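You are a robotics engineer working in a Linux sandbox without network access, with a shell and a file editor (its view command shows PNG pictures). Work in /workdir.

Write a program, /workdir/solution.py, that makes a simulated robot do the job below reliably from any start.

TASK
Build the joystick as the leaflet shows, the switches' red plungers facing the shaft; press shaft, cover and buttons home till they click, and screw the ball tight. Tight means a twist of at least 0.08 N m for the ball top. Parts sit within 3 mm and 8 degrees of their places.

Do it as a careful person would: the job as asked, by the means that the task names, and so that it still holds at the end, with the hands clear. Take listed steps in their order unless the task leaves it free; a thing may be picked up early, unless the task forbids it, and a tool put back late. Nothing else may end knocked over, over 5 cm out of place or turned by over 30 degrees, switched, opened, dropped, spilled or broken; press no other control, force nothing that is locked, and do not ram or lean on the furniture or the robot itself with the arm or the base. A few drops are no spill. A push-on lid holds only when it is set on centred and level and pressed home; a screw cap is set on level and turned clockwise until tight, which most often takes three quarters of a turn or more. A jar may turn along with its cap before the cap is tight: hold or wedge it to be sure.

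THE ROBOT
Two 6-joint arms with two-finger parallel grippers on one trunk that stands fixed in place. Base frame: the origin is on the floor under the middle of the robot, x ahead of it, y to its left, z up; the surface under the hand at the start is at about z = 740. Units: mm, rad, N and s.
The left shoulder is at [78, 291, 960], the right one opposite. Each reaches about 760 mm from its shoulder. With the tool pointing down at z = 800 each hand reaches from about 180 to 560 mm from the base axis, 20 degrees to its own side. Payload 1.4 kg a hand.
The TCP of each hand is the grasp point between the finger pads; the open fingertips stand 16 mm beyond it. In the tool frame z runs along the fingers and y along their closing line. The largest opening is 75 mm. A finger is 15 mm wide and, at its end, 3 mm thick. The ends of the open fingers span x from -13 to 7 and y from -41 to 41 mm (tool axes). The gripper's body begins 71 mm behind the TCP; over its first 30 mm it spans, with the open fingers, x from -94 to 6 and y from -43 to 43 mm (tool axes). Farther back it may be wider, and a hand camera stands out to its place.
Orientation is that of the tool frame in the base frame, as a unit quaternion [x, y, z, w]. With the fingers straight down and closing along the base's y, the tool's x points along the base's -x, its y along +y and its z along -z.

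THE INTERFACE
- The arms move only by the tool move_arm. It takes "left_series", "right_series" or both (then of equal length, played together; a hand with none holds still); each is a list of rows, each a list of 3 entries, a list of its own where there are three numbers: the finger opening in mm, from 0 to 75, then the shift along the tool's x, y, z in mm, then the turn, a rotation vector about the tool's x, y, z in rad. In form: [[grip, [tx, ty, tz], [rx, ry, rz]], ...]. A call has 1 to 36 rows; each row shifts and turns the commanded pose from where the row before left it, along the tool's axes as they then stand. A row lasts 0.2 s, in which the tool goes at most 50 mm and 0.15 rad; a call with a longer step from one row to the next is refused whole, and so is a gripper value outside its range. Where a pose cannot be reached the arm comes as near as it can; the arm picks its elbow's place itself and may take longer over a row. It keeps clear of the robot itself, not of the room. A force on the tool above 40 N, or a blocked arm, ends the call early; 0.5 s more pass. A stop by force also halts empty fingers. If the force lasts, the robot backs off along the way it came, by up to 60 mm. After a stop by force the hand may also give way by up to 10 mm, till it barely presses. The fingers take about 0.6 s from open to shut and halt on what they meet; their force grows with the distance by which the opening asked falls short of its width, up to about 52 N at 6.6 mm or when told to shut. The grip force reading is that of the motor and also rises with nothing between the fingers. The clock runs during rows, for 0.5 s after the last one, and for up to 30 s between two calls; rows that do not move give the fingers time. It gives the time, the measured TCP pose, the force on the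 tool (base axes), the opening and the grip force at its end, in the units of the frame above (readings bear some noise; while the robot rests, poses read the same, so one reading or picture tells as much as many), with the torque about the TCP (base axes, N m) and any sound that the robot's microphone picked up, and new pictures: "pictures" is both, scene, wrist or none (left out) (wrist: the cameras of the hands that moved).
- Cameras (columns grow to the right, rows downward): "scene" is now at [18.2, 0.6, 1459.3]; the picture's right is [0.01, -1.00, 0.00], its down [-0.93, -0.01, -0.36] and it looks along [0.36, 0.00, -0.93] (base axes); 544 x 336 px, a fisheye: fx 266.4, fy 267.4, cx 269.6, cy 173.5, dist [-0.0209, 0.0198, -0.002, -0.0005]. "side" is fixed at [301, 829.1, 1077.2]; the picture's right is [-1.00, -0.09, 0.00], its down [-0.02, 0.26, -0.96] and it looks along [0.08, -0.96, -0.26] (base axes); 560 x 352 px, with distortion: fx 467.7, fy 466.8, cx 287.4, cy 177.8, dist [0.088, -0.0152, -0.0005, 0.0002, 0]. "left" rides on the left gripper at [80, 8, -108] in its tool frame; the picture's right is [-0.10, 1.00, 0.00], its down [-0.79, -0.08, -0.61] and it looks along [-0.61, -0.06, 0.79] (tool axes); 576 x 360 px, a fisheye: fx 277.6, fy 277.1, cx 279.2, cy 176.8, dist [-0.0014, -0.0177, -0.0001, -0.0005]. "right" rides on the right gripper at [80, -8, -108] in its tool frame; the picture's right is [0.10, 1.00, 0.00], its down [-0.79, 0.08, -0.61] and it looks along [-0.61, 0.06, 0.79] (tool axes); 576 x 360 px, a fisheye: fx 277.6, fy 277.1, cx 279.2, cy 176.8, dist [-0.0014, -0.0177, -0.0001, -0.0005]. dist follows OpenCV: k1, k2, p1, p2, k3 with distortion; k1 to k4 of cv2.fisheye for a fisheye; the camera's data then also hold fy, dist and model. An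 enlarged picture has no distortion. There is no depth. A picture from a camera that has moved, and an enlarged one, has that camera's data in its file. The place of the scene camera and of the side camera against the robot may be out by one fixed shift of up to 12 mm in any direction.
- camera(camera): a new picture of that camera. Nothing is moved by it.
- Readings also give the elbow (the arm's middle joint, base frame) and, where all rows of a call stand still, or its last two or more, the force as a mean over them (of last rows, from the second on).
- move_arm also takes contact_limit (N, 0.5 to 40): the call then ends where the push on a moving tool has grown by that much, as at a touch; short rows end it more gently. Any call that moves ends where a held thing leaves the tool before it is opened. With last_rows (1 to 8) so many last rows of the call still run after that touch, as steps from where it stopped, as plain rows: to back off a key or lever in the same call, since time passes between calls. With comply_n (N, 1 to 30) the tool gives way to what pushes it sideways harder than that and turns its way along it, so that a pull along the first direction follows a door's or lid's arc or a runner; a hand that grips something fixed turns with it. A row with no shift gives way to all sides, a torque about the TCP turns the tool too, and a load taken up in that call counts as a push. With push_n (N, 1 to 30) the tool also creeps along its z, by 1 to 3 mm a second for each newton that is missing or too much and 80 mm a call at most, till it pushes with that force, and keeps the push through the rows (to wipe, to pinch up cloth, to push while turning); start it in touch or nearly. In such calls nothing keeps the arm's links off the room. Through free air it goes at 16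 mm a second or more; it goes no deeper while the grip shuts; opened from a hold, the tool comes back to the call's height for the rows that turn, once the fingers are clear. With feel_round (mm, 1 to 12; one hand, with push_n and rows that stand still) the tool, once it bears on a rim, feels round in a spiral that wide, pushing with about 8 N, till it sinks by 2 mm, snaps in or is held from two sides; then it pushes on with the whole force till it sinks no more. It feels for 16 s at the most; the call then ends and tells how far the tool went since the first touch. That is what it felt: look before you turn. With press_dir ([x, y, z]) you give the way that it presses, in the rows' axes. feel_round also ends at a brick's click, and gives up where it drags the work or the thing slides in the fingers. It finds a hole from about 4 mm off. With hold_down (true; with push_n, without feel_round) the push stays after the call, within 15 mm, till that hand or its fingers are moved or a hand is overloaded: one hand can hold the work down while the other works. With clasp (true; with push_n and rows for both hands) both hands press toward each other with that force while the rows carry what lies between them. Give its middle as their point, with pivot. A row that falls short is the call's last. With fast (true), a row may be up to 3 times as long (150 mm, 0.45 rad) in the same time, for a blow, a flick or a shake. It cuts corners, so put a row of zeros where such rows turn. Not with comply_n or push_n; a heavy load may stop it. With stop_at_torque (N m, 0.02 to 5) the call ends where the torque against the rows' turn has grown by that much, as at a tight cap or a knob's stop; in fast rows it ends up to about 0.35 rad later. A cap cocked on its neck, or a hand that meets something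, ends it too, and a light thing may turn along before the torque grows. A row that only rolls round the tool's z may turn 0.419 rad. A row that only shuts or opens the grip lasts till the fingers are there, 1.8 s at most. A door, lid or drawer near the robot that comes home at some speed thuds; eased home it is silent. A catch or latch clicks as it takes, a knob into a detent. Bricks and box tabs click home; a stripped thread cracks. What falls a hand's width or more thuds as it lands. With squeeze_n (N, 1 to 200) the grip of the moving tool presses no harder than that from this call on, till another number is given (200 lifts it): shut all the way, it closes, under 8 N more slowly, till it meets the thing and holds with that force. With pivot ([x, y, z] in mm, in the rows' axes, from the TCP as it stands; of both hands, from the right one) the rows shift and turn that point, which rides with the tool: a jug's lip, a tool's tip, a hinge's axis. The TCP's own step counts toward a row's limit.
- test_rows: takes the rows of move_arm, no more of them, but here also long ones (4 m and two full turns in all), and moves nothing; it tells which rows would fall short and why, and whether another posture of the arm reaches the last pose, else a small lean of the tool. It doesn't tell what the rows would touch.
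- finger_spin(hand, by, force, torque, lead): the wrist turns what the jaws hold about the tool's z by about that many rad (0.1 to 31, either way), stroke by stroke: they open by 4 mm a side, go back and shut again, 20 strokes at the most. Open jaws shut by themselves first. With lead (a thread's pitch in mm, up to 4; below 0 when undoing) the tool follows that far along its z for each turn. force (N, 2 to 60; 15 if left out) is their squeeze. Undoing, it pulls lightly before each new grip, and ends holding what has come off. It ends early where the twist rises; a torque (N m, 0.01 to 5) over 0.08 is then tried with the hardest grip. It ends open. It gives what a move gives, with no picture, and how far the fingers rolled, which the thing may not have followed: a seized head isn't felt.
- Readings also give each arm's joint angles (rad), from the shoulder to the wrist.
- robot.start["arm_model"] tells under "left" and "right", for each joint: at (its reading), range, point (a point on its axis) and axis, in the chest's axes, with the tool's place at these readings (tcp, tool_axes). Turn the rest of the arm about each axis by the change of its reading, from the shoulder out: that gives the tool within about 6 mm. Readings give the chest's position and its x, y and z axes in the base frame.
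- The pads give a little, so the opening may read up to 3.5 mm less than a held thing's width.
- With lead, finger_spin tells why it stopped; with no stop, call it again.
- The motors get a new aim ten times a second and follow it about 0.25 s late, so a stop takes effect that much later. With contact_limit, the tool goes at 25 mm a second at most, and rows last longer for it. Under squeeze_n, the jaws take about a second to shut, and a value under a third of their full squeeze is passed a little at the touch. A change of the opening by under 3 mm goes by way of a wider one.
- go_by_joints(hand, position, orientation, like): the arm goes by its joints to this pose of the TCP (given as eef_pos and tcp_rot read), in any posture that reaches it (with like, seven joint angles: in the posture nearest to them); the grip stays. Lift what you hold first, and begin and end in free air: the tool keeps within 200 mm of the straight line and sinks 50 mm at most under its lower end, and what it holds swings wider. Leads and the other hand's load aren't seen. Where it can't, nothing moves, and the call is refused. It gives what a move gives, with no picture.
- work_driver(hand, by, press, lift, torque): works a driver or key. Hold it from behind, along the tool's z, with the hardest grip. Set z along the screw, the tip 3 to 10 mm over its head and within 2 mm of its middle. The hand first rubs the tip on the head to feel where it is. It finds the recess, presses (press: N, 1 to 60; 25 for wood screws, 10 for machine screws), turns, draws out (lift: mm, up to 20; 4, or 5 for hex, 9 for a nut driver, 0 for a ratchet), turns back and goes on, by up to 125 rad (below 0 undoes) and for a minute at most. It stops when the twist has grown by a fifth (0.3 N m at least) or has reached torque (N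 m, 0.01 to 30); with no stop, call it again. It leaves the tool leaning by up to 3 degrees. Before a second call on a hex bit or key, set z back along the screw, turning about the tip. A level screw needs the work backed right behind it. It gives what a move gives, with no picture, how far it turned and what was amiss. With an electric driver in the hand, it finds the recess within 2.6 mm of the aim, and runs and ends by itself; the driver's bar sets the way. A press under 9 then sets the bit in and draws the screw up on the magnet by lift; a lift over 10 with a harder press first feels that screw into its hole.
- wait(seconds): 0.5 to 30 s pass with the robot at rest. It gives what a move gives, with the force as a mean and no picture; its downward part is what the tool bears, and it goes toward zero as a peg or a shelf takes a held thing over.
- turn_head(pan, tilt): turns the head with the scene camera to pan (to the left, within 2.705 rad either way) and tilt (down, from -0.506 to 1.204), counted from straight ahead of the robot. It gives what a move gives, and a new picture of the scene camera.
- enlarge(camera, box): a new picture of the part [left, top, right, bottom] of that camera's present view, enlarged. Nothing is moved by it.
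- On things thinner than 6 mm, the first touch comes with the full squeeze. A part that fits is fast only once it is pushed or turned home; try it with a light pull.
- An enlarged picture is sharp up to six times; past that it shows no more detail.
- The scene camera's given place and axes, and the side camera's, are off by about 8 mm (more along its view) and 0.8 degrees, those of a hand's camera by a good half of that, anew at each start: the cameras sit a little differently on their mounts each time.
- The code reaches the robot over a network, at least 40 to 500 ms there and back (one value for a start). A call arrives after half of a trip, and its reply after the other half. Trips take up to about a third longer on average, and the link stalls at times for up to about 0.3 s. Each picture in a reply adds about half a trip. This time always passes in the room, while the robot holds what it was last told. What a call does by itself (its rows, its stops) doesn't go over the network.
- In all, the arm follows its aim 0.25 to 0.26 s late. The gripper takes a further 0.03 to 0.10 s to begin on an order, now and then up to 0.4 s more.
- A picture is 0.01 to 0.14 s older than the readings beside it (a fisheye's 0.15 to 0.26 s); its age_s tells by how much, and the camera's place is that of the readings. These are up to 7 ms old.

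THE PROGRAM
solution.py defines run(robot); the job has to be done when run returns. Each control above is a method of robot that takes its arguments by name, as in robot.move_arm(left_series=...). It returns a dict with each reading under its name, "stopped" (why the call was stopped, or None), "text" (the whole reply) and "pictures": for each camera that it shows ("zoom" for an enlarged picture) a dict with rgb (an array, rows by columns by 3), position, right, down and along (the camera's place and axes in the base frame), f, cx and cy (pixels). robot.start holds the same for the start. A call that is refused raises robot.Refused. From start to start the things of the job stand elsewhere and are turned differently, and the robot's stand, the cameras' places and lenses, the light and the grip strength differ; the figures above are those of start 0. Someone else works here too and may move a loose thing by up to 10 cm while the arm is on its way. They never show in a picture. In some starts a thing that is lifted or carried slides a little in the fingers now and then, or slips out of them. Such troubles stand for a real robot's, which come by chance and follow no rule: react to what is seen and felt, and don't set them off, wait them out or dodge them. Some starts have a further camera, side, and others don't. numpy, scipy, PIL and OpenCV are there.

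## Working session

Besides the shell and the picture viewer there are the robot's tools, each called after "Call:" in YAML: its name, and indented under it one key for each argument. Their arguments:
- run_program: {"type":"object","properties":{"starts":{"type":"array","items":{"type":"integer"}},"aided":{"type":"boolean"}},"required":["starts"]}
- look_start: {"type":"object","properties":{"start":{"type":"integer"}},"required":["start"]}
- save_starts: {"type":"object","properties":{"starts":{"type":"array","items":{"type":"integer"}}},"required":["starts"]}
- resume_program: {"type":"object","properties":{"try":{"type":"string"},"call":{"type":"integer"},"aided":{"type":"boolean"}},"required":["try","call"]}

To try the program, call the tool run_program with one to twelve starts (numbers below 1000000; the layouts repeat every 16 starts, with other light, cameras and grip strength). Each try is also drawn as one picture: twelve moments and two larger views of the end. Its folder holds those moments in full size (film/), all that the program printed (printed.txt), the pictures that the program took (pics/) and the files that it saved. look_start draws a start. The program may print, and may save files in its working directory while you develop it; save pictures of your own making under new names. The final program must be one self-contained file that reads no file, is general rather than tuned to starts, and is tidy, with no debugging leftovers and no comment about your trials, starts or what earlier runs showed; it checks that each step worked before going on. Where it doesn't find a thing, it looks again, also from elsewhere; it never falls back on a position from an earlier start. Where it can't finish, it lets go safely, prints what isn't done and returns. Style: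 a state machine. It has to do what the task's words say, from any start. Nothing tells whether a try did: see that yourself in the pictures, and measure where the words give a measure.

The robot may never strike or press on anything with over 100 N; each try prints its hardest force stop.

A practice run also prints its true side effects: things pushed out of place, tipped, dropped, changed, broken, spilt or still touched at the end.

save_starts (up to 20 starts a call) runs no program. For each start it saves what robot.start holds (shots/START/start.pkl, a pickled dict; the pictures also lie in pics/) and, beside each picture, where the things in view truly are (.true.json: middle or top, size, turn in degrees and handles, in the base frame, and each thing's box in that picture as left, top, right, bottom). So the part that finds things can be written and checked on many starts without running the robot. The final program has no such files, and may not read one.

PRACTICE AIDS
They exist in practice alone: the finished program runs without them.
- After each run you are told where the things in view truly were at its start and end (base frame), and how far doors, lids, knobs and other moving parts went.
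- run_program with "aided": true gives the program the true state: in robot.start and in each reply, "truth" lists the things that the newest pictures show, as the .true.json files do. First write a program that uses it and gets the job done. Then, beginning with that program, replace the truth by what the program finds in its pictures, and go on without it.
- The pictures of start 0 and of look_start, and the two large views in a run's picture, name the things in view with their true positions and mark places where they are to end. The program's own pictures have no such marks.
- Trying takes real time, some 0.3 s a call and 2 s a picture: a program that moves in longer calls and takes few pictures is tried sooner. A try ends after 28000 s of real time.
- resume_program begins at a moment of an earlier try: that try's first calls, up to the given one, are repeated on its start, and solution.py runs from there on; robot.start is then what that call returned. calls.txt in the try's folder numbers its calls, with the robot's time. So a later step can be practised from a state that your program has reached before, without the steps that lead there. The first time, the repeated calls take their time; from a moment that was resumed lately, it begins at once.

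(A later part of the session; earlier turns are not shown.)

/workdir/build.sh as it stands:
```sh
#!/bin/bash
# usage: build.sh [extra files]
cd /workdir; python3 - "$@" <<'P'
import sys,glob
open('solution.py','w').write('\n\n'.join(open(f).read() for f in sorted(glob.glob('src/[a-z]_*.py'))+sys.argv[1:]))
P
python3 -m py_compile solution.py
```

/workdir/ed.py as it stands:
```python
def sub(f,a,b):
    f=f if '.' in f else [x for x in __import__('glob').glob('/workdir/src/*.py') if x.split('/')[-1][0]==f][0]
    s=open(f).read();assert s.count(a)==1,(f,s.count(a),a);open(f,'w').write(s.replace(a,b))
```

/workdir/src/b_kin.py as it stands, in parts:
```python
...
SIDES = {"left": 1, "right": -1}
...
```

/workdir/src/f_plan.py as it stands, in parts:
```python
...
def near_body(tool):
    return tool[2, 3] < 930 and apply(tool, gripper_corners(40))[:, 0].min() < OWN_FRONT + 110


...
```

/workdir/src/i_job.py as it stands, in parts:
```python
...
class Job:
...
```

```bash
cd /workdir; sed -n 251,500p src/i_job.py; cat hooks.py go0.py go.py ed.py rep.sh pl1.py
```

```text
            self.look_at_seat()
            log("hover", None, [], self.miss() * DEG, self.arm.droop * 1e3)  #D
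            if norm(self.miss()[:2]) < 1.4:
                break
        return self.insert

    def insert(self):
        """Try the part lightly at its next catch; each new attempt aims a little aside."""
        arm, catch = self.arm, self.catches[0]
        asides = [(0, 0), (0, 0), *circle(1.2, count=5)]
        if self.attempts >= len(asides):
            raise Trouble(f"the {self.step.name} does not go in")
        tool = self.above_seat(catch - 3, asides[self.attempts])
        arm.ease(tool, 1.5, learn=False)
        arm.push(tool, 2.5)
        self.world.doubt(self.base, 0.5, 0.005)
        log("peck", None, [], self.miss() * DEG, arm.force)  #D
        if self.step.kind is BALL:
            return self.start_thread
        if self.miss()[2] > catch - 2.2:
            self.attempts += 1
            return self.align
        self.catches.pop(0)
        return self.align if self.catches else self.lower

    def lower(self):
        arm, step = self.arm, self.step
        arm.ease(self.above_seat(step.drop), 2.5, learn=False)
        if step.drop:
            return self.release
        for force in FORCES if step.clicks else FORCES[:1]:
            if not self.clicked():
                arm.push(self.above_seat(0), force)
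                log("press", None, [], force, self.miss() * DEG, arm.force)  #D
        if self.clicked():
            return self.release
        self.look_at_seat()
        miss = self.miss()
        log("seen", None, [], miss * DEG, arm.force)  #D
        if norm(miss[:2]) > 2.2 or miss[2] > (1.5 if step.clicks else 5.5) or norm(miss[3:]) > 0.12:
            return self.try_again
        return self.release if not step.clicks or arm.tug() else self.try_again

    def try_again(self):
        self.catches = self.catches or list(self.step.catches[-1:])
        self.attempts += 1
        self.arm.ease(shifted(self.arm.tool, UP * (self.catches[0] + 5 - self.miss()[2])), 3.5)
        return self.align

    def release(self):
        step, top = self.step, self.step.kind.height - self.plan.hold.point[2]
        self.let_go(max(top, step.catches[0] - step.drop if step.kind is RING else 0) + 20)
        self.world.doubt(self.base, 1.0, 0.01)
        if step.kind is BUTTON:
            return self.press_home
        return self.accept if step.clicks else self.check

    def press_home(self):
        """Press on the top of the part with the shut fingers, harder and harder till it clicks."""
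        arm = self.arm
        arm.set_grip(1)
        tips = apply(arm.tool, box((-5.5, 5.3), [0], [TIP]))
        top = apply(self.goal, UP * (self.step.kind.height + np.ptp(tips[:, 2]) / 2))
        touch = shifted(arm.tool, top - tips.mean(0))
        arm.ease(shifted(touch, UP * 7), 3.5)
        for force in FORCES:
            if not self.clicked():
                arm.push(touch, force)
                log("press", None, [], force, difference(arm.tool, touch) * DEG, arm.force)  #D
        arm.ease(shifted(touch, UP * 22), 5, learn=False)
        arm.set_grip(self.plan.hold.width + 14)
        self.world.doubt(self.base, 1.0, 0.01)
        return self.accept if self.clicked() else self.check

    def check(self):
        arm, step = self.arm, self.step
        view = arm.view(apply(self.base.pose, self.seat[:3, 3]), 50)
        found = self.eyes.see_seated(view, step.kind, self.seat)
        miss = None if found is None else difference(found, self.seat)
        if found is None or miss[2] < -4.5:
            raise Trouble(f"the {step.name} is not in its place")
        home = (miss[2] < (3 if step.kind is SWITCH else 4.5) and norm(miss[:2]) < 2.8
                and norm(miss[3:]) < 0.13)
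        if home and not step.clicks:
            return self.accept
        place = self.base.pose @ found
        arm.ease(shifted(place, UP * max(0, step.drop - miss[2] - 2)) @ inverse(arm.held))
        arm.take_hold(self.plan.part, place, self.plan.hold)
        if home and arm.tug():
            self.let_go(30)
            return self.accept
        return self.try_again

    def accept(self):
        self.plan.part.sit(self.base, self.seat)
        self.step.done, self.arm.sounds = True, ""
        truth(self.robot)  #D
        return self.choose

    # -- states: screwing the ball on --

    def at_thread(self):
        miss = self.miss()
        return norm(miss[:2]) < 2.8 and miss[2] < THREAD + 3.5

    def start_thread(self):
        """Turn the ball as far as this hold allows, and try it with a light pull."""
        arm = self.arm
        if not self.at_thread():
            return self.try_again
        tool, centre = arm.tool, apply(arm.tool @ arm.held, BALL_CENTRE)
        angles = np.arange(0, 2.3, 0.1)
        room = turning_room(self.world, arm.hand, tool, centre, angles[1:])
        angle = angles[(room + [False]).index(False)]
        for start, end in pieces(angle, 0.45):
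            arm.swing(tool, centre, start, end, 3)
        if not arm.tug():
            arm.swing(shifted(tool, UP * 10), centre, angle + 0.01, 0, 0)
            return self.try_again
        self.turned = angle
        arm.load.sit(self.base, self.step.seat)
        self.let_go(32)
        return self.reach_ball

    def ball_centre(self, base):
        height = max(0, THREAD - self.turned / (2 * math.pi))
        return apply(base @ self.step.seat, BALL_CENTRE) + UP * height

    def reach_ball(self):
        self.world.doubt(self.base, 1.5, 0.02)
        centre = self.ball_centre(self.base.pose)
        self.stroke = best_stroke(self.world, centre)
        if self.stroke is None:
            raise Trouble("no hand can turn the ball")
        arm = self.use(self.arms[self.stroke.hand])
        arm.travel(shifted(self.stroke.first, centre + UP * 40), STROKE_GAP + 10)
        log("stroke", None, [], self.stroke.hand, math.asin(-self.stroke.first[2, 0]), self.stroke.angle)  #D
        if self.ball_height() is None:
            self.world.the(BALL).lose()
            raise Trouble("the ball is not on the shaft")
        return self.screw

    def ball_height(self):
        """How far above its seat the ball is seen; None if it is not there."""
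        seat = self.world.the(BALL).seat
        view = self.arm.view(apply(self.base.pose, [*AXIS, 70]), 80)
        found = self.eyes.see_seated(view, BALL, seat)
        return None if found is None else found[2, 3] - seat[2, 3]

    def screw(self):
        """One stroke of the wrist round the shaft, in pieces between which the torque is read."""
        arm, stroke = self.arm, self.stroke
        if self.turned > 2 * math.pi * (THREAD + 5):
            raise Trouble("the ball does not get tight")
        self.world.doubt(self.base, 0.7, 0.007)
        view = arm.view(apply(self.base.pose, [*AXIS, 50]), 75)
        centre = self.ball_centre(self.eyes.see(view, self.base))
        tool = shifted(stroke.first, centre)
        arm.grip = STROKE_GAP
        arm.ease(tool, 4)
        arm.set_grip(0)
        if abs(arm.gap - BALL.holds[0].width + 1.5) > 3.5:
            raise Trouble("the ball is not between the fingers")
        near_end = self.turned + stroke.angle > 2 * math.pi * (THREAD - 0.8)
        for start, end in pieces(stroke.angle, 0.2 if near_end else 0.4):
            arm.swing(tool, centre, start, end, 2)
            self.turned += end - start
            if self.resists():
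                arm.swing(tool, centre, end, end + 0.06, 2)
                if self.resists():
                    return self.check_ball
        log("turned", None, [], self.turned, np.array(self.torques[-len(pieces(stroke.angle, 0.2 if near_end else 0.4)):]) * 100, arm.gap)  #D
        arm.let_go(STROKE_GAP)
        arm.swing(tool, centre, stroke.angle, 0, 0)
        return self.screw

    def resists(self):
        self.torques.append(self.arm.torque[2])
        return self.torques[-1] > TIGHT + np.clip(np.median(self.torques), 0.03, 0.12)

    def check_ball(self):
        """A ball that resists is tight only if it is all the way down."""
        arm = self.arm
        log("tight", None, [], self.turned, np.array(self.torques[-8:]) * 100)  #D
        arm.let_go(STROKE_GAP + 6)
        arm.ease(shifted(arm.tool, UP * 30), 5, learn=False)
        self.world.doubt(self.base, 5, 0.1)
        height = self.ball_height()
        if height is None or height > 2 and self.turned < 2 * math.pi * (THREAD - 0.7):
            raise Trouble("the ball is not all the way down")
        self.step.done = True
        truth(self.robot)  #D
        return self.finish

    # -- states: troubles and the end --

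    def recover(self):
        """Get the hand out of the work, keeping a part that it still has, and look afresh."""
        arm = self.arm
        if arm and not arm.parked:
            if arm.load and self.clicked():
                self.let_go(40)
                self.accept()
            elif arm.load and arm.load.kind is BALL and self.at_thread():
                arm.load.sit(self.base, self.step.seat)
                self.let_go(32)
            elif arm.load and (arm.load.host or not arm.has(self.plan.hold)):
                arm.let_go(self.plan.hold.width + 10)
            elif not arm.load and arm.grip < arm.gap:
                arm.let_go(arm.gap + 12)
            arm.withdraw()
        for thing in self.world.standing():
            self.world.doubt(thing, 1.5, 0.02)
        return self.survey if self.arm else self.prepare

    def give_up(self):
        arm = self.arm
        if arm and arm.load and arm.has(self.plan.hold):
            arm.withdraw()
            grips = Grips(self.world, arm.load).only(arm.hand, self.plan.hold, inverse(arm.held))
            spots, costs = free_spots(self.world, arm.load, arm.tool[:3, 3])
            if plan := grips.plan(spots, extras=costs):
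                self.plan = plan
                self.set_down()
        return self.finish

    def finish(self):
        if self.arm and not self.arm.parked:
            if self.arm.grip < self.arm.gap:
                self.arm.let_go(self.arm.gap + 12)
            self.arm.withdraw()
        for arm in self.arms.values():
            arm.park()
        return None


def pieces(angle, size):
    """An angle cut into equal pieces of at most this size."""
    cuts = np.linspace(0, angle, math.ceil(angle / size) + 1)
    return list(zip(cuts, cuts[1:]))
import pickle,time,os,glob,sys
np.set_printoptions(precision=1,suppress=True,linewidth=170)
DEG=np.array([1,1,1,57.3,57.3,57.3])
class Counted:
    Refused=Exception
    def __init__(s,r): s.r=r;s.n=0;s.start=r.start;s.Refused=r.Refused;s.truth={};s.clock=0
    def __getattr__(s,k):
        f=getattr(s.r,k)
        def g(**kw):
            s.n+=1;r=f(**kw);s.clock=r.get('clock',s.clock);s.last=r
            if 'truth' in r and r['truth']: s.truth=r['truth']
            odd=[l for l in r['text'].split('\n') if 'joints allow' not in l and not l.startswith(('left_','right_','chest','head','clock','stops so far')) and l.strip()]
            if k not in('enlarge','test_rows','turn_head') and odd: print('   !',s.n,k,' | '.join(odd)[:400])
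            return r
        return g
R=None;T0=time.time();LOGN=[0]
def log(tag,view,items,*a):
    LOGN[0]+=1;name=''
    if view is not None:
        pic=view.picture;name=f'v{R.n:03d}_{tag}'
        im=np.clip(255*(pic.rgb[...,::-1]/255.)**(1/1.4),0,255).astype(np.uint8).copy()
        for k,(sh,fit) in enumerate(items):
            P,_=pic.visible_edges(sh,fit.pose)
            for x,y in pic.pixels(apply(fit.pose,P)): cv2.circle(im,(int(x*16),int(y*16)),12,[(0,255,255),(255,0,255),(0,255,0)][k%3],-1,cv2.LINE_AA,4)
        cv2.imwrite(name+'.jpg',im)
        if tag!='survey': pickle.dump(dict(rgb=cv2.imencode('.png',pic.rgb)[1],f=pic.focal,centre=pic.centre,read=pic.read,blockers=pic.blockers,mount=view.mount,joints=view.joints,camera=view.camera,poses=[f.pose for _,f in items],a=a),open(name+'.pkl','wb'))
    print(f'{R.n:3d} {tag}',*[round(x,2) if isinstance(x,float) else x for x in a],flush=True)
KINDS={k.name:k for k in KIT}
class Pk(pickle.Pickler):
    def persistent_id(s,o):
        if isinstance(o,Kind): return ('kind',o.name)
        if isinstance(o,Counted): return ('robot',)
        if isinstance(o,type) and o.__module__==Job.__module__: return ('cls',o.__name__)
class Un(pickle.Unpickler):
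    def persistent_load(s,p): return KINDS[p[1]] if p[0]=='kind' else R if p[0]=='robot' else globals()[p[1]]
def checkpoint(job,state):
    print(f'== {state.__name__} call {R.n} clock {R.clock:.0f} real {time.time()-T0:.0f}',flush=True)
    if state.__name__=='recover': truth(R,True)
    with open(f's{R.n:03d}.state','wb') as f: Pk(f).dump((job,state.__name__))
def resume(folder,n):
    job,name=Un(open(glob.glob(f'/workdir/runs/{folder}*/s{n:03d}.state')[0],'rb')).load();R.n=n
    return job,getattr(job,name)
def truth(R,every=False):
    if 'truth' not in R.start: return
    b=[t for t in R.truth if t['name']=='joystick base']
    c=b[0]['centre'] if b else None
    print('   T',*[(t['name'][-6:],*map(int,t['centre']),int(t['yaw']),t['tilt']) for t in R.truth if 'mailer' not in t['name'] and (every or c is None or norm(np.subtract(t['centre'],c)[:2])<60)])
def summary():
    sys.stdout.flush();print('.'*1500)
def run(robot):
    global R
    R=Counted(robot);job=Job(R)
    job.run(job.prepare)
    print(' '*3000)
def run(robot):
    global R
    R=Counted(robot);job=Job(R)
    for a in job.arms.values(): a.park()
    rng=np.random.default_rng(1);out=[];t0=time.time()
    while len(out)<900 and time.time()-t0<700:
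        arm=job.arms['left' if len(out)%3 else 'right']
        tool=hand_down([rng.uniform(180,330),arm.side*rng.uniform(-80,340),rng.choice([755,775,790,820,860,900])],rng.uniform(-math.pi,math.pi),rng.choice([0,0,0,0.2,-0.2,0.38,-0.37,0.55]))
        q=joints_for(arm.side,tool);stage=joints_for(arm.side,shifted(tool,[110,0,0]))
        if not all((np.minimum(x-JOINT_LOW,JOINT_HIGH-x)>0.06).all() for x in (q,stage)): continue
        w=(tool@[-44,0,-110,1])[0]
        if not 205<w<300: continue
        mid=joints_for(arm.side,hand_down([400,250*arm.side,900]))
        qs=[arm.aim,*np.linspace(arm.aim,mid,3)[1:],*np.linspace(mid,stage,5)[1:]]
        T=[forward(arm.side,x) for x in qs]+[tool]
        rows=[[75,(inverse(a)@b)[:3,3].tolist(),rotvec((inverse(a)@b)[:3,:3]).tolist()] for a,b in zip(T,T[1:])]
        try: r=R.test_rows(**{arm.hand+'_series':rows})
        except R.Refused as e: print(e);continue
        if len(out)<2: print({k:v for k,v in r.items() if k!='pictures'})
        out.append((arm.side,tool,r['text']))
    pickle.dump(out,open('reach.pkl','wb'));print(len(out),time.time()-t0);print(' '*3000)
def sub(f,a,b):
    f=f if '.' in f else [x for x in __import__('glob').glob('/workdir/src/*.py') if x.split('/')[-1][0]==f][0]
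    s=open(f).read();assert s.count(a)==1,(f,s.count(a),a);open(f,'w').write(s.replace(a,b))
#!/bin/bash
# usage: rep.sh 029
for d in /workdir/runs/$1_start*; do echo "## $(basename $d) $(grep '^==' $d/printed.txt | tail -1)"; grep -n "Trouble\|Not done\|is built\|Error\|Traceback\| ! " $d/printed.txt | grep -v "heard: snap$" | grep -v "move_arm stops so far" | cut -c1-170 | head -${2:-10}; done
import sv1
from dev import *
exec(open('hooks.py').read().split('def checkpoint')[0].split('class Counted')[0])
NAMES={'joystick base':BASE,'micro switch':SWITCH,'actuator ring':RING,'dust sleeve':SLEEVE,'joystick cover':COVER,'fire button':BUTTON,'ball top':BALL,'parts holder':HOLDER,'leaflet':LEAFLET,'label feeder':FEEDER}
def world_of(s):
    f=f'/tmp/w{s}.pkl'
    if not os.path.exists(f):
        d=sv1.load(s);w=World();w.the(SHAFT).sit(w.the(HOLDER),SHAFT_IN_HOLDER);pc=top_view(d['tiles']);Survey(w,View('scene',pc,pc.read)).whole()
        e=np.mean([min([truth_pose(x) for x in d['truth'] if NAMES.get(x['name']) is t.kind],key=lambda T:norm(T[:3,3]-t.pose[:3,3]))[:2,3]-t.pose[:2,3] for t in w.standing() if t.kind.holds],0)
        pickle.dump(([None if t.pose is None else shifted(t.pose,[*e,0]) for t in w.things],w.bench+e.astype(np.float32),d['truth']),open(f,'wb'))
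    P,b,tr=pickle.load(open(f,'rb'));w=World();w.the(SHAFT).sit(w.the(HOLDER),SHAFT_IN_HOLDER);w.bench=b
    for t,p in zip(w.things,P):
        if p is None: continue
        c=[truth_pose(x) for x in tr if NAMES.get(x['name']) is t.kind]
        t.pose=min(c,key=lambda T:norm(T[:3,3]-p[:3,3])) if c and t.kind is not LEAFLET else p
    return w
def tilt(p): return round(math.asin(np.clip(-p.grasp[2,0],-1,1)),2)
if __name__=='__main__':
  for s in map(int,sys.argv[1:]):
    w=world_of(s%16+16);base=w.the(BASE);t0=time.time();o=f'{s:2d}'
    if s>=100:
        rg=np.random.default_rng(s)
        for t in w.standing():
            if t.kind.rough: continue
            for _ in range(30):
                old=t.pose;t.pose=nudged(old,np.r_[rg.uniform(-1,1,2)*(15 if t is base else 40),0,0,0,rg.uniform(-1,1)*(0.3 if t is base else 3)])
                P=apply(t.pose,t.shape.skin)
                if cKDTree(Clutter(w,t).points[:,:2]).query(P[:,:2])[0].min()>18 and 200<t.pose[0,3]<max(old[0,3]+1,600): break
                t.pose=old
    job=Job.__new__(Job);job.world=w;job.base=base;job.steps=leaflet_steps();job.arms={};log=lambda *a:None
    while step:=job.step:
        try: job.choose()
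        except Trouble as e:
            o+=f' {step.name[:2]}:NONE';job.loose_parts()[0].sit(base,step.seat);step.done=True;continue
        pl=job.plan
        if pl.relay: o+=f' [{pl.part.kind.name[:2]} {pl.hand[0]}{tilt(pl) or ""} s{pl.skew}]';pl.part.pose=pl.target;step.relays+=1
        else: o+=f' {step.name[:2]}:{pl.hand[0]}{tilt(pl) or ""}({pl.cost:.1f})';pl.part.sit(base,step.seat);step.done=True
    k=best_stroke(w,apply(base.pose,[*AXIS,116]));o+=f' turn {k.hand[0]} {-math.asin(k.first[2,0]):.2f} {k.angle:.1f}'
    print(o,f'{time.time()-t0:.0f}s',flush=True)
```

```bash
cd /workdir; export OMP_NUM_THREADS=1 OPENBLAS_NUM_THREADS=1; grep -n "DITHER\b" src/*.py; python3 - <<'E'
from ed import sub
sub('pl1.py',"job=Job.__new__(Job);","""class Stub:
        def __init__(s,h): s.hand=h
        def confinement(s,tool): Stub.n+=near_body(tool);return 0.0
    Stub.n=0;w.arms={h:Stub(h) for h in SIDES}
    job=Job.__new__(Job);""")
sub('pl1.py',"f'{time.time()-t0:.0f}s'","f'{time.time()-t0:.0f}s',Stub.n")
E
./build.sh hooks.py go0.py; cat dev.py | head -40; timeout 550 python3 pl1.py 0 1 2 3 4 5 6 7 8 9 10 11 12 13 14 15
```

```text
import glob,pickle,time,json,os,sys
for _f in sorted(glob.glob('/workdir/src/[a-z]_*.py')): exec(compile(open(_f).read(),_f,'exec'))
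np.set_printoptions(precision=2,suppress=True,linewidth=170)
from mont import mont
DEG=np.array([1,1,1,57.3,57.3,57.3])
def draw(pic,items,gain=1.5):
    im=np.clip(255*(pic.rgb[...,::-1]/255.)**(1/gain),0,255).astype(np.uint8).copy()
    for k,(sh,T) in enumerate(items):
        P,_=pic.visible_edges(sh,T)
        for x,y in pic.pixels(apply(T,P)): cv2.circle(im,(int(x*16),int(y*16)),12,[(0,255,255),(255,0,255),(0,255,0)][k%3],-1,cv2.LINE_AA,4)
    return im
def truth_pose(t):
    y=np.radians(t['yaw']);c=np.array(t['centre'],float);c[2]=t['foot_top_z'][0]
    if t['name']=='micro switch': return pose(c,yaw=y+np.pi)@pose([2.9,-2.1,0])
    return pose(c,yaw=y)
def log(*a): pass
KINDS={k.name:k for k in KIT}
class Un(pickle.Unpickler):
    def persistent_load(s,p): return KINDS[p[1]] if p[0]=='kind' else None if p[0]=='robot' else globals()[p[1]]
    def find_class(s,m,n):
        return globals()[n] if n in globals() and not m.startswith(('numpy','scipy','builtins')) else super().find_class(m,n)
def state(folder,n):
    return Un(open(glob.glob(f'/workdir/runs/{folder}*/s{n:03d}.state')[0],'rb')).load()[0]
def loadview(folder,name):
    d=pickle.load(open(glob.glob(f'/workdir/runs/{folder}*/{name}*.pkl')[0],'rb'))
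    r=d['read'];pic=Picture(dict(rgb=cv2.imdecode(d['rgb'],1),f=d['f'],cx=d['centre'][0],cy=d['centre'][1],position=r[:3,3],right=r[:3,0],down=r[:3,1],along=r[:3,2]))
    pic.blockers=d['blockers']
    return View(d['camera'],pic,d['mount'],d['joints']),d
 0 sw:r(2.0) sw:l(2.3) [sw r s0] sw:r(2.0) [sw r s-0.3] sw:l(1.8) sh:r(0.9) ri:r(1.9) co:l(0.9) bu:l(1.5) bu:l(1.9) sl:r(0.8) ba:r(0.8) turn l -0.00 2.7 29s 64
 1 sw:l(2.1) sw:l(3.1) sw:r0.2(3.0) [sw l s0] sw:l(1.8) sh:l(0.8) ri:r(1.7) co:l(0.9) bu:l(1.5) bu:l(1.9) sl:r(1.3) ba:l(0.7) turn l -0.00 2.7 33s 46
 2 sw:r(2.1) sw:r(2.5) sw:r0.38(3.8) sw:r-0.2(4.1) sh:r(0.9) ri:r(1.5) [co l s0] co:r(1.0) bu:r(2.3) bu:r0.55(4.0) sl:r(0.8) ba:r0.38(2.1) turn r -0.00 2.7 34s 13
 3 sw:l(2.4) sw:r(3.1) [sw r0.55 s-0.3] sw:l0.2(2.9) [sw l0.7 s-0.3] sw:l(2.1) sh:r0.38(2.1) ri:l(1.7) co:l(1.3) bu:l(1.9) bu:r(2.0) sl:r0.38(1.9) ba:r0.55(3.3) turn l 0.20 2.7 23s 34
 4 sw:r0.2(2.4) sw:r0.2(2.6) sw:r0.2(3.0) [sw l0.38 s0] sw:r(2.1) sh:r(1.2) ri:r(1.8) co:l-0.37(3.1) bu:r0.38(3.1) bu:r0.38(3.6) sl:r(1.0) ba:r0.2(1.4) turn r 0.20 2.7 24s 30
 5 sw:r(1.8) sw:r(1.7) sw:r(2.2) sw:r(2.2) sh:r(0.7) ri:r(1.4) co:l0.2(1.5) bu:r(1.7) bu:r(1.8) sl:r(0.6) ba:r(0.7) turn r -0.00 2.7 26s 34
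 6 sw:r(2.0) sw:r(2.0) sw:r0.2(2.7) sw:r0.2(2.5) sh:r(1.4) ri:r(1.7) co:l0.38(2.2) bu:l(1.8) bu:l(1.9) sl:r(1.3) ba:r0.38(2.3) turn r 0.20 2.7 21s 24
 7 sw:l0.2(2.4) sw:r0.2(2.7) sw:r0.38(3.5) [sw l0.55 s0] sw:l(2.2) sh:r0.38(2.2) ri:l(1.8) co:l(1.2) bu:l(1.8) bu:l(1.7) sl:l(1.2) ba:r0.55(3.0) turn l 0.20 2.7 26s 30
 8 sw:r(2.0) sw:r(2.1) sw:l0.2(3.0) [sw r-0.2 s0] sw:l(2.2) sh:r(1.2) ri:r(2.2) co:l(1.2) bu:r(1.8) bu:l(1.7) sl:l(1.0) ba:l0.55(2.9) turn l 0.20 2.7 31s 41
 9 sw:l(1.9) sw:l0.38(3.6) sw:l(2.3) [sw r s0] sw:l(2.3) sh:l(1.2) ri:r0.55(3.8) co:l(1.0) bu:l(1.6) bu:l(1.7) sl:l(1.1) ba:l(1.1) turn l -0.00 2.7 34s 43
10 sw:l(2.1) sw:l0.2(2.6) sw:l0.2(3.1) sw:l0.2(3.4) sh:l0.38(2.1) ri:l0.55(3.9) co:l0.38(2.3) bu:l(2.0) bu:l0.55(4.0) sl:l(1.1) ba:l0.2(1.5) turn l 0.20 2.7 23s 12
11 sw:l0.2(2.6) sw:r0.38(3.3) [sw l s0] sw:l0.55(4.1) [sw r0.38 s0] sw:l0.38(3.5) sh:r0.55(2.8) ri:l0.38(3.3) co:l-0.37(3.2) bu:l(1.8) bu:l(2.2) sl:l0.38(2.2) ba:r0.55(3.0) turn l 0.55 1.9 25s 38
12 sw:l0.38(3.0) sw:l0.38(3.1) sw:l(2.7) [sw r s0] sw:l0.38(3.3) sh:l1.05(5.4) ri:l0.38(3.0) [co l s0] co:l0.38(1.9) bu:l0.55(4.0) bu:l0.55(4.1) sl:l0.38(2.5) ba:l0.38(2.3) turn l 0.55 2.0 21s 8
13 sw:r(2.5) sw:l0.2(2.6) sw:r(2.5) [sw l0.38 s0] sw:r(2.4) sh:r(1.0) ri:r(1.6) co:l0.38(2.4) bu:r(1.6) bu:r(1.8) sl:r(1.0) ba:r0.38(2.1) turn r -0.00 2.7 28s 28
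14 sw:r(2.2) sw:r(2.2) sw:r(3.2) sw:l(2.6) sh:r(1.0) ri:r(1.6) co:l(1.0) bu:l(1.9) bu:l(1.9) sl:l(0.9) ba:r0.38(2.1) turn r -0.00 2.7 20s 62
15 sw:r(1.9) sw:r(2.0) sw:r(2.0) sw:r(2.3) sh:r(0.9) ri:r(2.5) co:l(1.1) bu:r(1.5) bu:l(1.7) sl:r(2.0) ba:l0.2(1.5) turn r -0.00 2.7 18s 20
```

Call:
run_program:
  starts: [80,82,83,84]
  aided: true

```text
start 80: the program ran to its end; ended at 879 s after 462 calls; force stops 0; side effects: none; picture: runs/033_start80/film.png
truly, at the start (base frame, mm): joystick base middle [356.0, 22.0, 756.0], turned -113.0 degrees; micro switch middle [246.0, -57.0, 745.0], turned 68.0 degrees; micro switch middle [225.0, -131.0, 745.0], turned 61.0 degrees; micro switch middle [498.0, 88.0, 745.0], turned 84.0 degrees; micro switch middle [212.0, 12.0, 745.0], turned -93.0 degrees; actuator ring middle [476.0, -25.0, 746.0], turned -29.0 degrees; dust sleeve middle [334.0, -97.0, 756.0], turned -6.0 degrees; steel shaft middle [411.0, -91.0, 791.0], turned -89.0 degrees; joystick cover middle [430.0, 205.0, 764.0], turned 142.0 degrees; fire button middle [231.0, 74.0, 754.0], turned -118.0 degrees; fire button middle [248.0, 221.0, 754.0], turned -172.0 degrees; ball top middle [296.0, -184.0, 757.0], turned 57.0 degrees; parts holder middle [412.0, -118.0, 748.0], turned -89.0 degrees; address label middle [463.0, 385.0, 815.0], turned -90.0 degrees; label feeder middle [507.0, 385.0, 777.0], turned -90.0 degrees; leaflet middle [657.0, 70.0, 873.0], turned -96.0 degrees
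truly, at the end (base frame, mm): joystick base middle [356.0, 22.0, 756.0], turned -113.0 degrees; micro switch middle [351.0, 28.0, 769.0], turned 67.0 degrees; micro switch middle [390.0, 5.0, 769.0], turned -113.0 degrees; micro switch middle [359.0, -4.0, 769.0], turned 157.0 degrees; micro switch middle [383.0, 36.0, 769.0], turned -23.0 degrees; actuator ring middle [371.0, 16.0, 770.0], turned -96.0 degrees; dust sleeve middle [334.0, -97.0, 756.0], turned -6.0 degrees; steel shaft middle [371.0, 16.0, 797.0], turned -115.0 degrees; joystick cover middle [397.0, 200.0, 764.0], turned -121.0 degrees; fire button middle [231.0, 74.0, 754.0], turned -118.0 degrees; fire button middle [248.0, 221.0, 754.0], turned -172.0 degrees; ball top middle [296.0, -184.0, 757.0], turned 57.0 degrees; brown mailer right inner wall middle [324.0, 506.0, 741.0], turned to 0.0 degrees (shut 90.0, open 0.0); brown mailer right wall top middle [324.0, 535.0, 741.0], turned to 0.0 degrees (shut 90.0, open 0.0); brown mailer right front ear middle [247.0, 573.0, 741.0], turned to -0.0 degrees (shut 90.0, open 0.0); brown mailer right outer wall middle [324.0, 565.0, 741.0], turned to -0.0 degrees (shut 90.0, open 0.0)
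truly, parts that move: brown mailer right inner wall turns from 90 (shut) to 0 (open) degrees: 0 at the start, 0 to 0 on the way, 0 at the end; brown mailer right wall top turns from 90 (shut) to 0 (open) degrees: 0 at the start, 0 to 0 on the way, 0 at the end; brown mailer right front ear turns from 90 (shut) to 0 (open) degrees: -0 at the start, -0 to -0 on the way, -0 at the end; brown mailer right outer wall turns from 90 (shut) to 0 (open) degrees: -0 at the start, -0 to -0 on the way, -0 at the end

start 82: the program ran to its end; ended at 1420 s after 1500 calls; force stops 0; side effects: none; picture: runs/033_start82/film.png
truly, at the start (base frame, mm): joystick base middle [479.0, -220.0, 756.0], turned 90.0 degrees; micro switch middle [362.0, -40.0, 745.0], turned -104.0 degrees; micro switch middle [223.0, -58.0, 745.0], turned -155.0 degrees; micro switch middle [351.0, 87.0, 745.0], turned 84.0 degrees; micro switch middle [330.0, 202.0, 745.0], turned 92.0 degrees; actuator ring middle [310.0, -114.0, 746.0], turned 132.0 degrees; dust sleeve middle [290.0, -39.0, 756.0], turned 152.0 degrees; steel shaft middle [436.0, -68.0, 791.0], turned -104.0 degrees; joystick cover middle [461.0, 221.0, 764.0], turned -107.0 degrees; fire button middle [547.0, 27.0, 754.0], turned 169.0 degrees; fire button middle [397.0, 69.0, 754.0], turned -102.0 degrees; ball top middle [459.0, 95.0, 757.0], turned -162.0 degrees; address label middle [463.0, 435.0, 815.0], turned -90.0 degrees; brown mailer right inner wall middle [324.0, 556.0, 741.0], turned to 0.0 degrees (shut 90.0, open 0.0); parts holder middle [430.0, -94.0, 748.0], turned -104.0 degrees; brown mailer right wall top middle [324.0, 585.0, 741.0], turned to 0.0 degrees (shut 90.0, open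 0.0)
truly, at the end (base frame, mm): joystick base middle [468.0, -209.0, 756.0], turned 72.0 degrees; micro switch middle [474.0, -214.0, 769.0], turned -108.0 degrees; micro switch middle [444.0, -225.0, 769.0], turned 162.0 degrees; micro switch middle [463.0, -184.0, 769.0], turned -18.0 degrees; micro switch middle [433.0, -195.0, 769.0], turned 72.0 degrees; actuator ring middle [453.0, -204.0, 770.0], turned 83.0 degrees; dust sleeve middle [453.0, -205.0, 817.0], turned 99.0 degrees; steel shaft middle [453.0, -205.0, 797.0], turned -109.0 degrees; joystick cover middle [468.0, -209.0, 777.0], turned 72.0 degrees; fire button middle [504.0, -244.0, 783.0], turned 141.0 degrees; fire button middle [517.0, -202.0, 783.0], turned 105.0 degrees; ball top middle [453.0, -205.0, 851.0], turned 179.0 degrees; brown mailer right inner wall middle [324.0, 556.0, 741.0], turned to 0.0 degrees (shut 90.0, open 0.0); address label middle [463.0, 435.0, 815.0], turned -90.0 degrees; brown mailer right wall top middle [324.0, 585.0, 741.0], turned to 0.0 degrees (shut 90.0, open 0.0); brown mailer right front ear middle [247.0, 623.0, 741.0], turned to -0.0 degrees (shut 90.0, open 0.0)
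truly, parts that move: brown mailer right inner wall turns from 90 (shut) to 0 (open) degrees: 0 at the start, 0 to 0 on the way, 0 at the end; brown mailer right wall top turns from 90 (shut) to 0 (open) degrees: 0 at the start, 0 to 0 on the way, 0 at the end; brown mailer right front ear turns from 90 (shut) to 0 (open) degrees: -0 at the start, -0 to -0 on the way, -0 at the end

start 83: the program ran to its end; ended at 1287 s after 654 calls; force stops 0; side effects: none; picture: runs/033_start83/film.png
truly, at the start (base frame, mm): joystick base middle [459.0, 32.0, 756.0], turned -81.0 degrees; micro switch middle [375.0, -60.0, 745.0], turned 85.0 degrees; micro switch middle [618.0, -111.0, 745.0], turned -78.0 degrees; micro switch middle [454.0, -98.0, 745.0], turned -8.0 degrees; micro switch middle [650.0, 65.0, 745.0], turned 89.0 degrees; actuator ring middle [341.0, 228.0, 746.0], turned 111.0 degrees; dust sleeve middle [357.0, -165.0, 756.0], turned -116.0 degrees; steel shaft middle [524.0, -140.0, 791.0], turned -57.0 degrees; joystick cover middle [454.0, 223.0, 764.0], turned 12.0 degrees; fire button middle [311.0, -103.0, 754.0], turned 35.0 degrees; fire button middle [306.0, 86.0, 754.0], turned 74.0 degrees; ball top middle [601.0, -3.0, 757.0], turned -149.0 degrees; brown mailer right front ear middle [347.0, 573.0, 741.0], turned to -0.0 degrees (shut 90.0, open 0.0); brown mailer right inner wall middle [424.0, 506.0, 741.0], turned to 0.0 degrees (shut 90.0, open 0.0); brown mailer right wall top middle [424.0, 535.0, 741.0], turned to 0.0 degrees (shut 90.0, open 0.0); parts holder middle [539.0, -162.0, 748.0], turned -57.0 degrees
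truly, at the end (base frame, mm): joystick base middle [461.0, 34.0, 756.0], turned -82.0 degrees; micro switch middle [454.0, 37.0, 769.0], turned 98.0 degrees; micro switch middle [500.0, 37.0, 769.0], turned -82.0 degrees; micro switch middle [477.0, 14.0, 769.0], turned -172.0 degrees; micro switch middle [477.0, 60.0, 769.0], turned 8.0 degrees; actuator ring middle [477.0, 37.0, 770.0], turned -15.0 degrees; dust sleeve middle [477.0, 37.0, 817.0], turned -107.0 degrees; steel shaft middle [477.0, 36.0, 797.0], turned -83.0 degrees; joystick cover middle [461.0, 34.0, 777.0], turned -82.0 degrees; fire button middle [414.0, 50.0, 783.0], turned 105.0 degrees; fire button middle [421.0, 6.0, 783.0], turned 102.0 degrees; ball top middle [477.0, 36.0, 851.0], turned -111.0 degrees; brown mailer right front ear middle [347.0, 573.0, 741.0], turned to -0.0 degrees (shut 90.0, open 0.0); brown mailer right inner wall middle [424.0, 506.0, 741.0], turned to 0.0 degrees (shut 90.0, open 0.0); brown mailer right wall top middle [424.0, 535.0, 741.0], turned to 0.0 degrees (shut 90.0, open 0.0); brown mailer right outer wall middle [424.0, 565.0, 741.0], turned to -0.0 degrees (shut 90.0, open 0.0)
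truly, parts that move: brown mailer right front ear turns from 90 (shut) to 0 (open) degrees: -0 at the start, -0 to -0 on the way, -0 at the end; brown mailer right inner wall turns from 90 (shut) to 0 (open) degrees: 0 at the start, 0 to 0 on the way, 0 at the end; brown mailer right wall top turns from 90 (shut) to 0 (open) degrees: 0 at the start, 0 to 0 on the way, 0 at the end; brown mailer right outer wall turns from 90 (shut) to 0 (open) degrees: -0 at the start, -0 to -0 on the way, -0 at the end

start 84: the program ran to its end; ended at 1599 s after 1081 calls; force stops 0; side effects: none; picture: runs/033_start84/film.png
truly, at the start (base frame, mm): joystick base middle [486.0, -50.0, 756.0], turned 88.0 degrees; micro switch middle [383.0, -155.0, 745.0], turned 88.0 degrees; micro switch middle [283.0, -279.0, 745.0], turned 158.0 degrees; micro switch middle [546.0, 59.0, 745.0], turned 8.0 degrees; micro switch middle [301.0, -136.0, 745.0], turned 167.0 degrees; actuator ring middle [348.0, 2.0, 746.0], turned -52.0 degrees; dust sleeve middle [428.0, -226.0, 756.0], turned 88.0 degrees; steel shaft middle [505.0, -171.0, 791.0], turned -102.0 degrees; joystick cover middle [452.0, 144.0, 764.0], turned -87.0 degrees; fire button middle [367.0, -60.0, 754.0], turned -123.0 degrees; fire button middle [353.0, 191.0, 754.0], turned -94.0 degrees; ball top middle [291.0, 90.0, 757.0], turned 48.0 degrees; parts holder middle [499.0, -198.0, 748.0], turned -102.0 degrees; address label middle [513.0, 335.0, 815.0], turned -90.0 degrees; label feeder middle [557.0, 335.0, 777.0], turned -90.0 degrees; brown mailer right inner wall middle [374.0, 456.0, 741.0], turned to 0.0 degrees (shut 90.0, open 0.0)
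truly, at the end (base frame, mm): joystick base middle [479.0, -47.0, 756.0], turned 83.0 degrees; micro switch middle [469.0, -23.0, 769.0], turned -7.0 degrees; micro switch middle [441.0, -39.0, 769.0], turned 83.0 degrees; micro switch middle [458.0, -67.0, 769.0], turned 173.0 degrees; micro switch middle [485.0, -50.0, 769.0], turned -97.0 degrees; actuator ring middle [463.0, -45.0, 770.0], turned 32.0 degrees; dust sleeve middle [463.0, -45.0, 817.0], turned -157.0 degrees; steel shaft middle [463.0, -45.0, 797.0], turned -96.0 degrees; joystick cover middle [479.0, -47.0, 777.0], turned 83.0 degrees; fire button middle [526.0, -30.0, 783.0], turned -144.0 degrees; fire button middle [520.0, -74.0, 783.0], turned -130.0 degrees; ball top middle [463.0, -45.0, 851.0], turned -55.0 degrees; brown mailer right front ear middle [297.0, 523.0, 741.0], turned to -0.0 degrees (shut 90.0, open 0.0); brown mailer right inner wall middle [374.0, 456.0, 741.0], turned to 0.0 degrees (shut 90.0, open 0.0); brown mailer right wall top middle [374.0, 485.0, 741.0], turned to 0.0 degrees (shut 90.0, open 0.0); brown mailer right outer wall middle [374.0, 515.0, 741.0], turned to -0.0 degrees (shut 90.0, open 0.0)
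truly, parts that move: brown mailer right inner wall turns from 90 (shut) to 0 (open) degrees: 0 at the start, 0 to 0 on the way, 0 at the end; brown mailer right front ear turns from 90 (shut) to 0 (open) degrees: -0 at the start, -0 to -0 on the way, -0 at the end; brown mailer right wall top turns from 90 (shut) to 0 (open) degrees: 0 at the start, 0 to 0 on the way, 0 at the end; brown mailer right outer wall turns from 90 (shut) to 0 (open) degrees: -0 at the start, -0 to -0 on the way, -0 at the end
```

```bash
cd /workdir; ./rep.sh 033 22
```

```text
## 033_start80 == finish call 457 clock 868 real 1285
213:Trouble in fetch: the cover is not where it was
236:Trouble in align: the base is not where it was
262:Trouble in align: the base is not where it was
275:Trouble in peer: the base is not where it was
302:Trouble in align: the base is not where it was
318:Trouble in align: the base is not where it was
345:Trouble in align: the base is not where it was
350:Not done: cover, button 1, button 2, sleeve, ball
## 033_start82 == finish call 1498 clock 1410 real 2657
249:Trouble in choose: no hand can bring the cover to its place
324:Trouble in fetch: the fingers did not get the button
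457:The joystick is built.
## 033_start83 == finish call 650 clock 1274 real 1980
436:The joystick is built.
## 033_start84 == finish call 1079 clock 1587 real 2703
182:Trouble in choose: no hand can bring the switch to its place
291:Trouble in align: the base is not where it was
307:Trouble in align: the base is not where it was
523:The joystick is built.
```

```bash
cd /workdir; sed -n 203,350p runs/033_start80/printed.txt | cut -c1-170 | grep -v "^   T"
```

```text
== release call 297 clock 475 real 708
== check call 300 clock 484 real 714
301 see base 0.77 608 [ 0.6  0.4 -1.4  0.2  0.   0.1]
301 seated ring 0.95 145 [ 0.8 -0.   1.6  0.4  0.5  0. ]
== accept call 301 clock 484 real 717
== choose call 301 clock 484 real 717
301 plan cover cover left (0.0, 16.0, 43) -0.0 0.94 [433.4 206.7 740. ] False 0.0
== fetch call 301 clock 484 real 719
305 see cover 0.09 620 [ 3.7 -5.5  0.3 -0.   0.  -0.2]
Trouble in fetch: the cover is not where it was
== recover call 305 clock 496 real 731
== survey call 306 clock 502 real 733
315 survey []
== look_around call 315 clock 507 real 755
== sight call 315 clock 507 real 755
== choose call 315 clock 507 real 755
315 plan cover cover left (0.0, 16.0, 43) -0.0 1.02 [484.5 233.9 740. ] False 0.0
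== fetch call 315 clock 507 real 756
317 see cover 0.97 603 [-1.3  2.8 -2.   0.4 -0.1  0.1]
319 see cover 0.94 590 [ 0.   1.3 -0.6  0.1 -0.1  0.2]
320 down [ 1.5 -0.9  1.9 -0.1 -0.3 -0.1] [-0.3  2.6 -0.4  2.3 -0.3  1.7]
321 down [-1.2  0.  -1.4  0.1  0.3  0.1] [ 0.1  1.3 -0.6  1.6 -0.5  0.7]
322 down [-1.7  0.6 -2.4  0.1  0.3 -0.1] [-0.  -0.1 -2.5  2.4 -0.3  1.4]
323 grip 42.8 43.8
== carry call 324 clock 540 real 782
== peer call 324 clock 540 real 782
326 load cover 0.93 0.94 0.93 302 [ 0.1 -0.1 -0.2  0.4  0.3  0.1] [ 0.1 -0.1 -0.2  0.4  0.3  0.1]
326 see base 0.83 18 [ 0.2  1.2 -0.1  0.   0.  -0.7]
== align call 327 clock 553 real 800
329 load cover 0.95 0.95 0.95 554 [ 0.1  0.2 -0.1 -0.2 -0.1 -0. ] [ 0.1  0.2 -0.1 -0.2 -0.1 -0. ]
329 see base 0.0 0 [-0.6 -2.8  0.  -0.   0.  -1.2]
Trouble in align: the base is not where it was
== recover call 329 clock 557 real 810
== survey call 330 clock 564 real 817
339 survey []
== look_around call 339 clock 571 real 839
== sight call 339 clock 571 real 839
== choose call 339 clock 571 real 839
== choose_again call 339 clock 571 real 839
== set_down call 339 clock 571 real 842
341 load cover 0.97 0.97 0.97 556 [-0.  -0.2 -0.1  0.  -0.   0.1] [-0.  -0.2 -0.1  0.  -0.   0.1]
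347 see cover 0.95 586 [ 1.   1.6 -0.8  0.3 -0.4  0.1]
== choose call 347 clock 599 real 874
347 plan cover cover left (0.0, 16.0, 43) -0.0 0.84 [400.4 205.7 739.8] False 0.0
== fetch call 347 clock 599 real 875
349 see cover 0.92 605 [-0.1  0.3 -0.5  0.3  0.1  0. ]
351 see cover 0.97 579 [-0.3 -0.3 -0.6  0.1 -0.  -0. ]
352 down [-0.6 -0.3  1.  -0.2 -0.  -0. ] [-0.3  4.  -5.5  3.8  0.3  0.8]
353 grip 42.9 43.8
== carry call 354 clock 615 real 893
== peer call 354 clock 615 real 893
356 load cover 0.96 0.96 0.96 307 [-0.3  0.   0.2  0.  -0.1  0. ] [-0.3  0.   0.2  0.1 -0.1  0. ]
356 see base 0.76 21 [ 0.4  0.6 -0.1  0.  -0.  -0.7]
== align call 357 clock 624 real 908
359 load cover 0.96 0.96 0.96 553 [-0.   0.2  0.  -0.1 -0.  -0. ] [-0.   0.2  0.  -0.1 -0.  -0. ]
359 see base 0.0 0 [-0.7 -2.8  0.   0.   0.   0. ]
Trouble in align: the base is not where it was
== recover call 359 clock 628 real 918
== survey call 360 clock 635 real 926
369 survey []
== look_around call 369 clock 642 real 952
== sight call 369 clock 642 real 952
== choose call 369 clock 642 real 952
== choose_again call 369 clock 642 real 952
== carry call 369 clock 642 real 952
== peer call 369 clock 642 real 952
371 load cover 0.94 0.94 0.94 307 [-0.1 -0.1 -0.1  0.1 -0.   0.1] [-0.1 -0.1 -0.1  0.1 -0.   0. ]
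371 see base 0.0 0 [ 0.8 -0.2  0.   0.  -0.  -0.7]
Trouble in peer: the base is not where it was
== recover call 371 clock 652 real 967
== survey call 372 clock 658 real 973
381 survey []
== look_around call 381 clock 664 real 993
== sight call 381 clock 664 real 993
== choose call 381 clock 664 real 993
== choose_again call 381 clock 664 real 993
== set_down call 381 clock 664 real 996
383 load cover 0.98 0.98 0.98 554 [ 0.3  0.1  0.1 -0.1  0.1 -0.1] [ 0.3  0.1  0.1 -0.1  0.1 -0.1]
389 see cover 0.93 590 [ 0.3 -0.6 -0.3  0.3 -0.2 -0.2]
== choose call 389 clock 691 real 1028
389 plan cover cover left (0.0, 16.0, 43) -0.0 0.85 [401.2 204.2 739.9] False 0.0
== fetch call 389 clock 691 real 1030
391 see cover 0.94 530 [ 0.2 -0.  -0.6  0.2 -0.1  0. ]
393 see cover 0.96 574 [ 0.  -0.1 -0.1  0.1  0.1 -0. ]
394 down [ 0.9 -1.2  2.1 -0.1 -0.2 -0.1] [ 1.4  3.3 -2.5  1.7 -2.4  1. ]
395 down [-0.1 -0.4 -0.6 -0.2 -0.   0.1] [ 1.1  3.5 -3.8  3.5 -0.8  0.8]
396 grip 43.0 43.8
== carry call 397 clock 710 real 1046
== peer call 397 clock 710 real 1046
399 load cover 0.94 0.94 0.94 302 [0.4 0.2 0.  0.1 0.2 0. ] [0.4 0.2 0.  0.1 0.2 0. ]
399 see base 0.82 17 [ 0.5  1.8 -0.2  0.  -0.  -0.1]
== align call 400 clock 720 real 1060
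402 load cover 0.95 0.95 0.95 554 [-0.2 -0.1 -0.2 -0.1 -0.1  0. ] [-0.2 -0.1 -0.2 -0.1 -0.1  0. ]
402 see base 0.0 0 [ 2.1 -3.4  0.  -0.  -0.  -1.2]
Trouble in align: the base is not where it was
== recover call 402 clock 724 real 1068
== survey call 403 clock 730 real 1075
412 survey []
== look_around call 412 clock 737 real 1098
== sight call 412 clock 737 real 1098
== choose call 412 clock 737 real 1098
== choose_again call 412 clock 737 real 1098
== carry call 412 clock 737 real 1098
== peer call 412 clock 737 real 1098
414 load cover 0.94 0.94 0.94 311 [ 0.  -0.1  0.1  0.2  0.1  0. ] [ 0.  -0.1  0.1  0.2  0.1  0. ]
414 see base 0.8 15 [-0.1  0.2  0.1  0.   0.  -1.3]
== align call 415 clock 759 real 1124
417 load cover 0.95 0.95 0.95 553 [ 0.2  0.  -0.  -0.1 -0.  -0. ] [ 0.2  0.  -0.  -0.1 -0.  -0.1]
417 see base 0.0 0 [ 2.1  2.4 -0.  -0.   0.   4.7]
Trouble in align: the base is not where it was
== recover call 417 clock 763 real 1134
== survey call 418 clock 771 real 1141
427 survey []
== look_around call 427 clock 778 real 1167
== sight call 427 clock 778 real 1167
== choose call 427 clock 778 real 1167
== choose_again call 427 clock 778 real 1167
== set_down call 427 clock 778 real 1173
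429 load cover 0.98 0.98 0.98 554 [-0.   0.  -0.1 -0.  -0.  -0. ] [-0.   0.  -0.1  0.  -0.  -0. ]
435 see cover 0.94 590 [-0.4  0.3 -0.1  0.2 -0.2  0. ]
== choose call 435 clock 809 real 1212
435 plan cover cover left (0.0, 16.0, 43) -0.0 0.85 [401.1 204.1 740. ] False 0.0
== fetch call 435 clock 809 real 1213
437 see cover 0.94 603 [ 0.3  0.1 -0.5  0.2 -0.  -0. ]
439 see cover 0.96 586 [ 0.5  0.3 -0.2  0.1 -0.   0. ]
440 down [ 0.2 -1.   2.1 -0.2 -0.2  0.1] [ 1.4  1.5 -1.7 -0.1 -0.6  1. ]
441 down [-0.3 -0.7 -1.   0.1 -0.   0.1] [ 2.3  0.8 -2.4  1.3 -1.2 -0.6]
442 grip 42.7 43.8
== carry call 443 clock 828 real 1232
== peer call 443 clock 828 real 1232
445 load cover 0.94 0.94 0.94 303 [ 0.1  0.2  0.3 -0.   0.1  0. ] [0.1 0.2 0.4 0.  0.2 0. ]
445 see base 0.93 28 [-0.2  0.   0.1  0.   0.  -1.8]
== align call 446 clock 839 real 1250
448 load cover 0.95 0.95 0.95 553 [-0.   0.  -0.1 -0.1 -0.1  0. ] [-0.   0.  -0.1 -0.1 -0.1  0. ]
448 see base 0.0 0 [-0.7 -2.8 -0.  -0.  -0.  -0. ]
Trouble in align: the base is not where it was
== give_up call 448 clock 843 real 1259
451 load cover 0.97 0.97 0.97 552 [ 0.   0.1 -0.  -0.   0.  -0. ] [ 0.   0.1 -0.  -0.   0.  -0. ]
457 see cover 0.93 585 [-0.2 -0.2 -0.1  0.2 -0.2 -0.1]
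== finish call 457 clock 868 real 1285
Not done: cover, button 1, button 2, sleeve, ball
```

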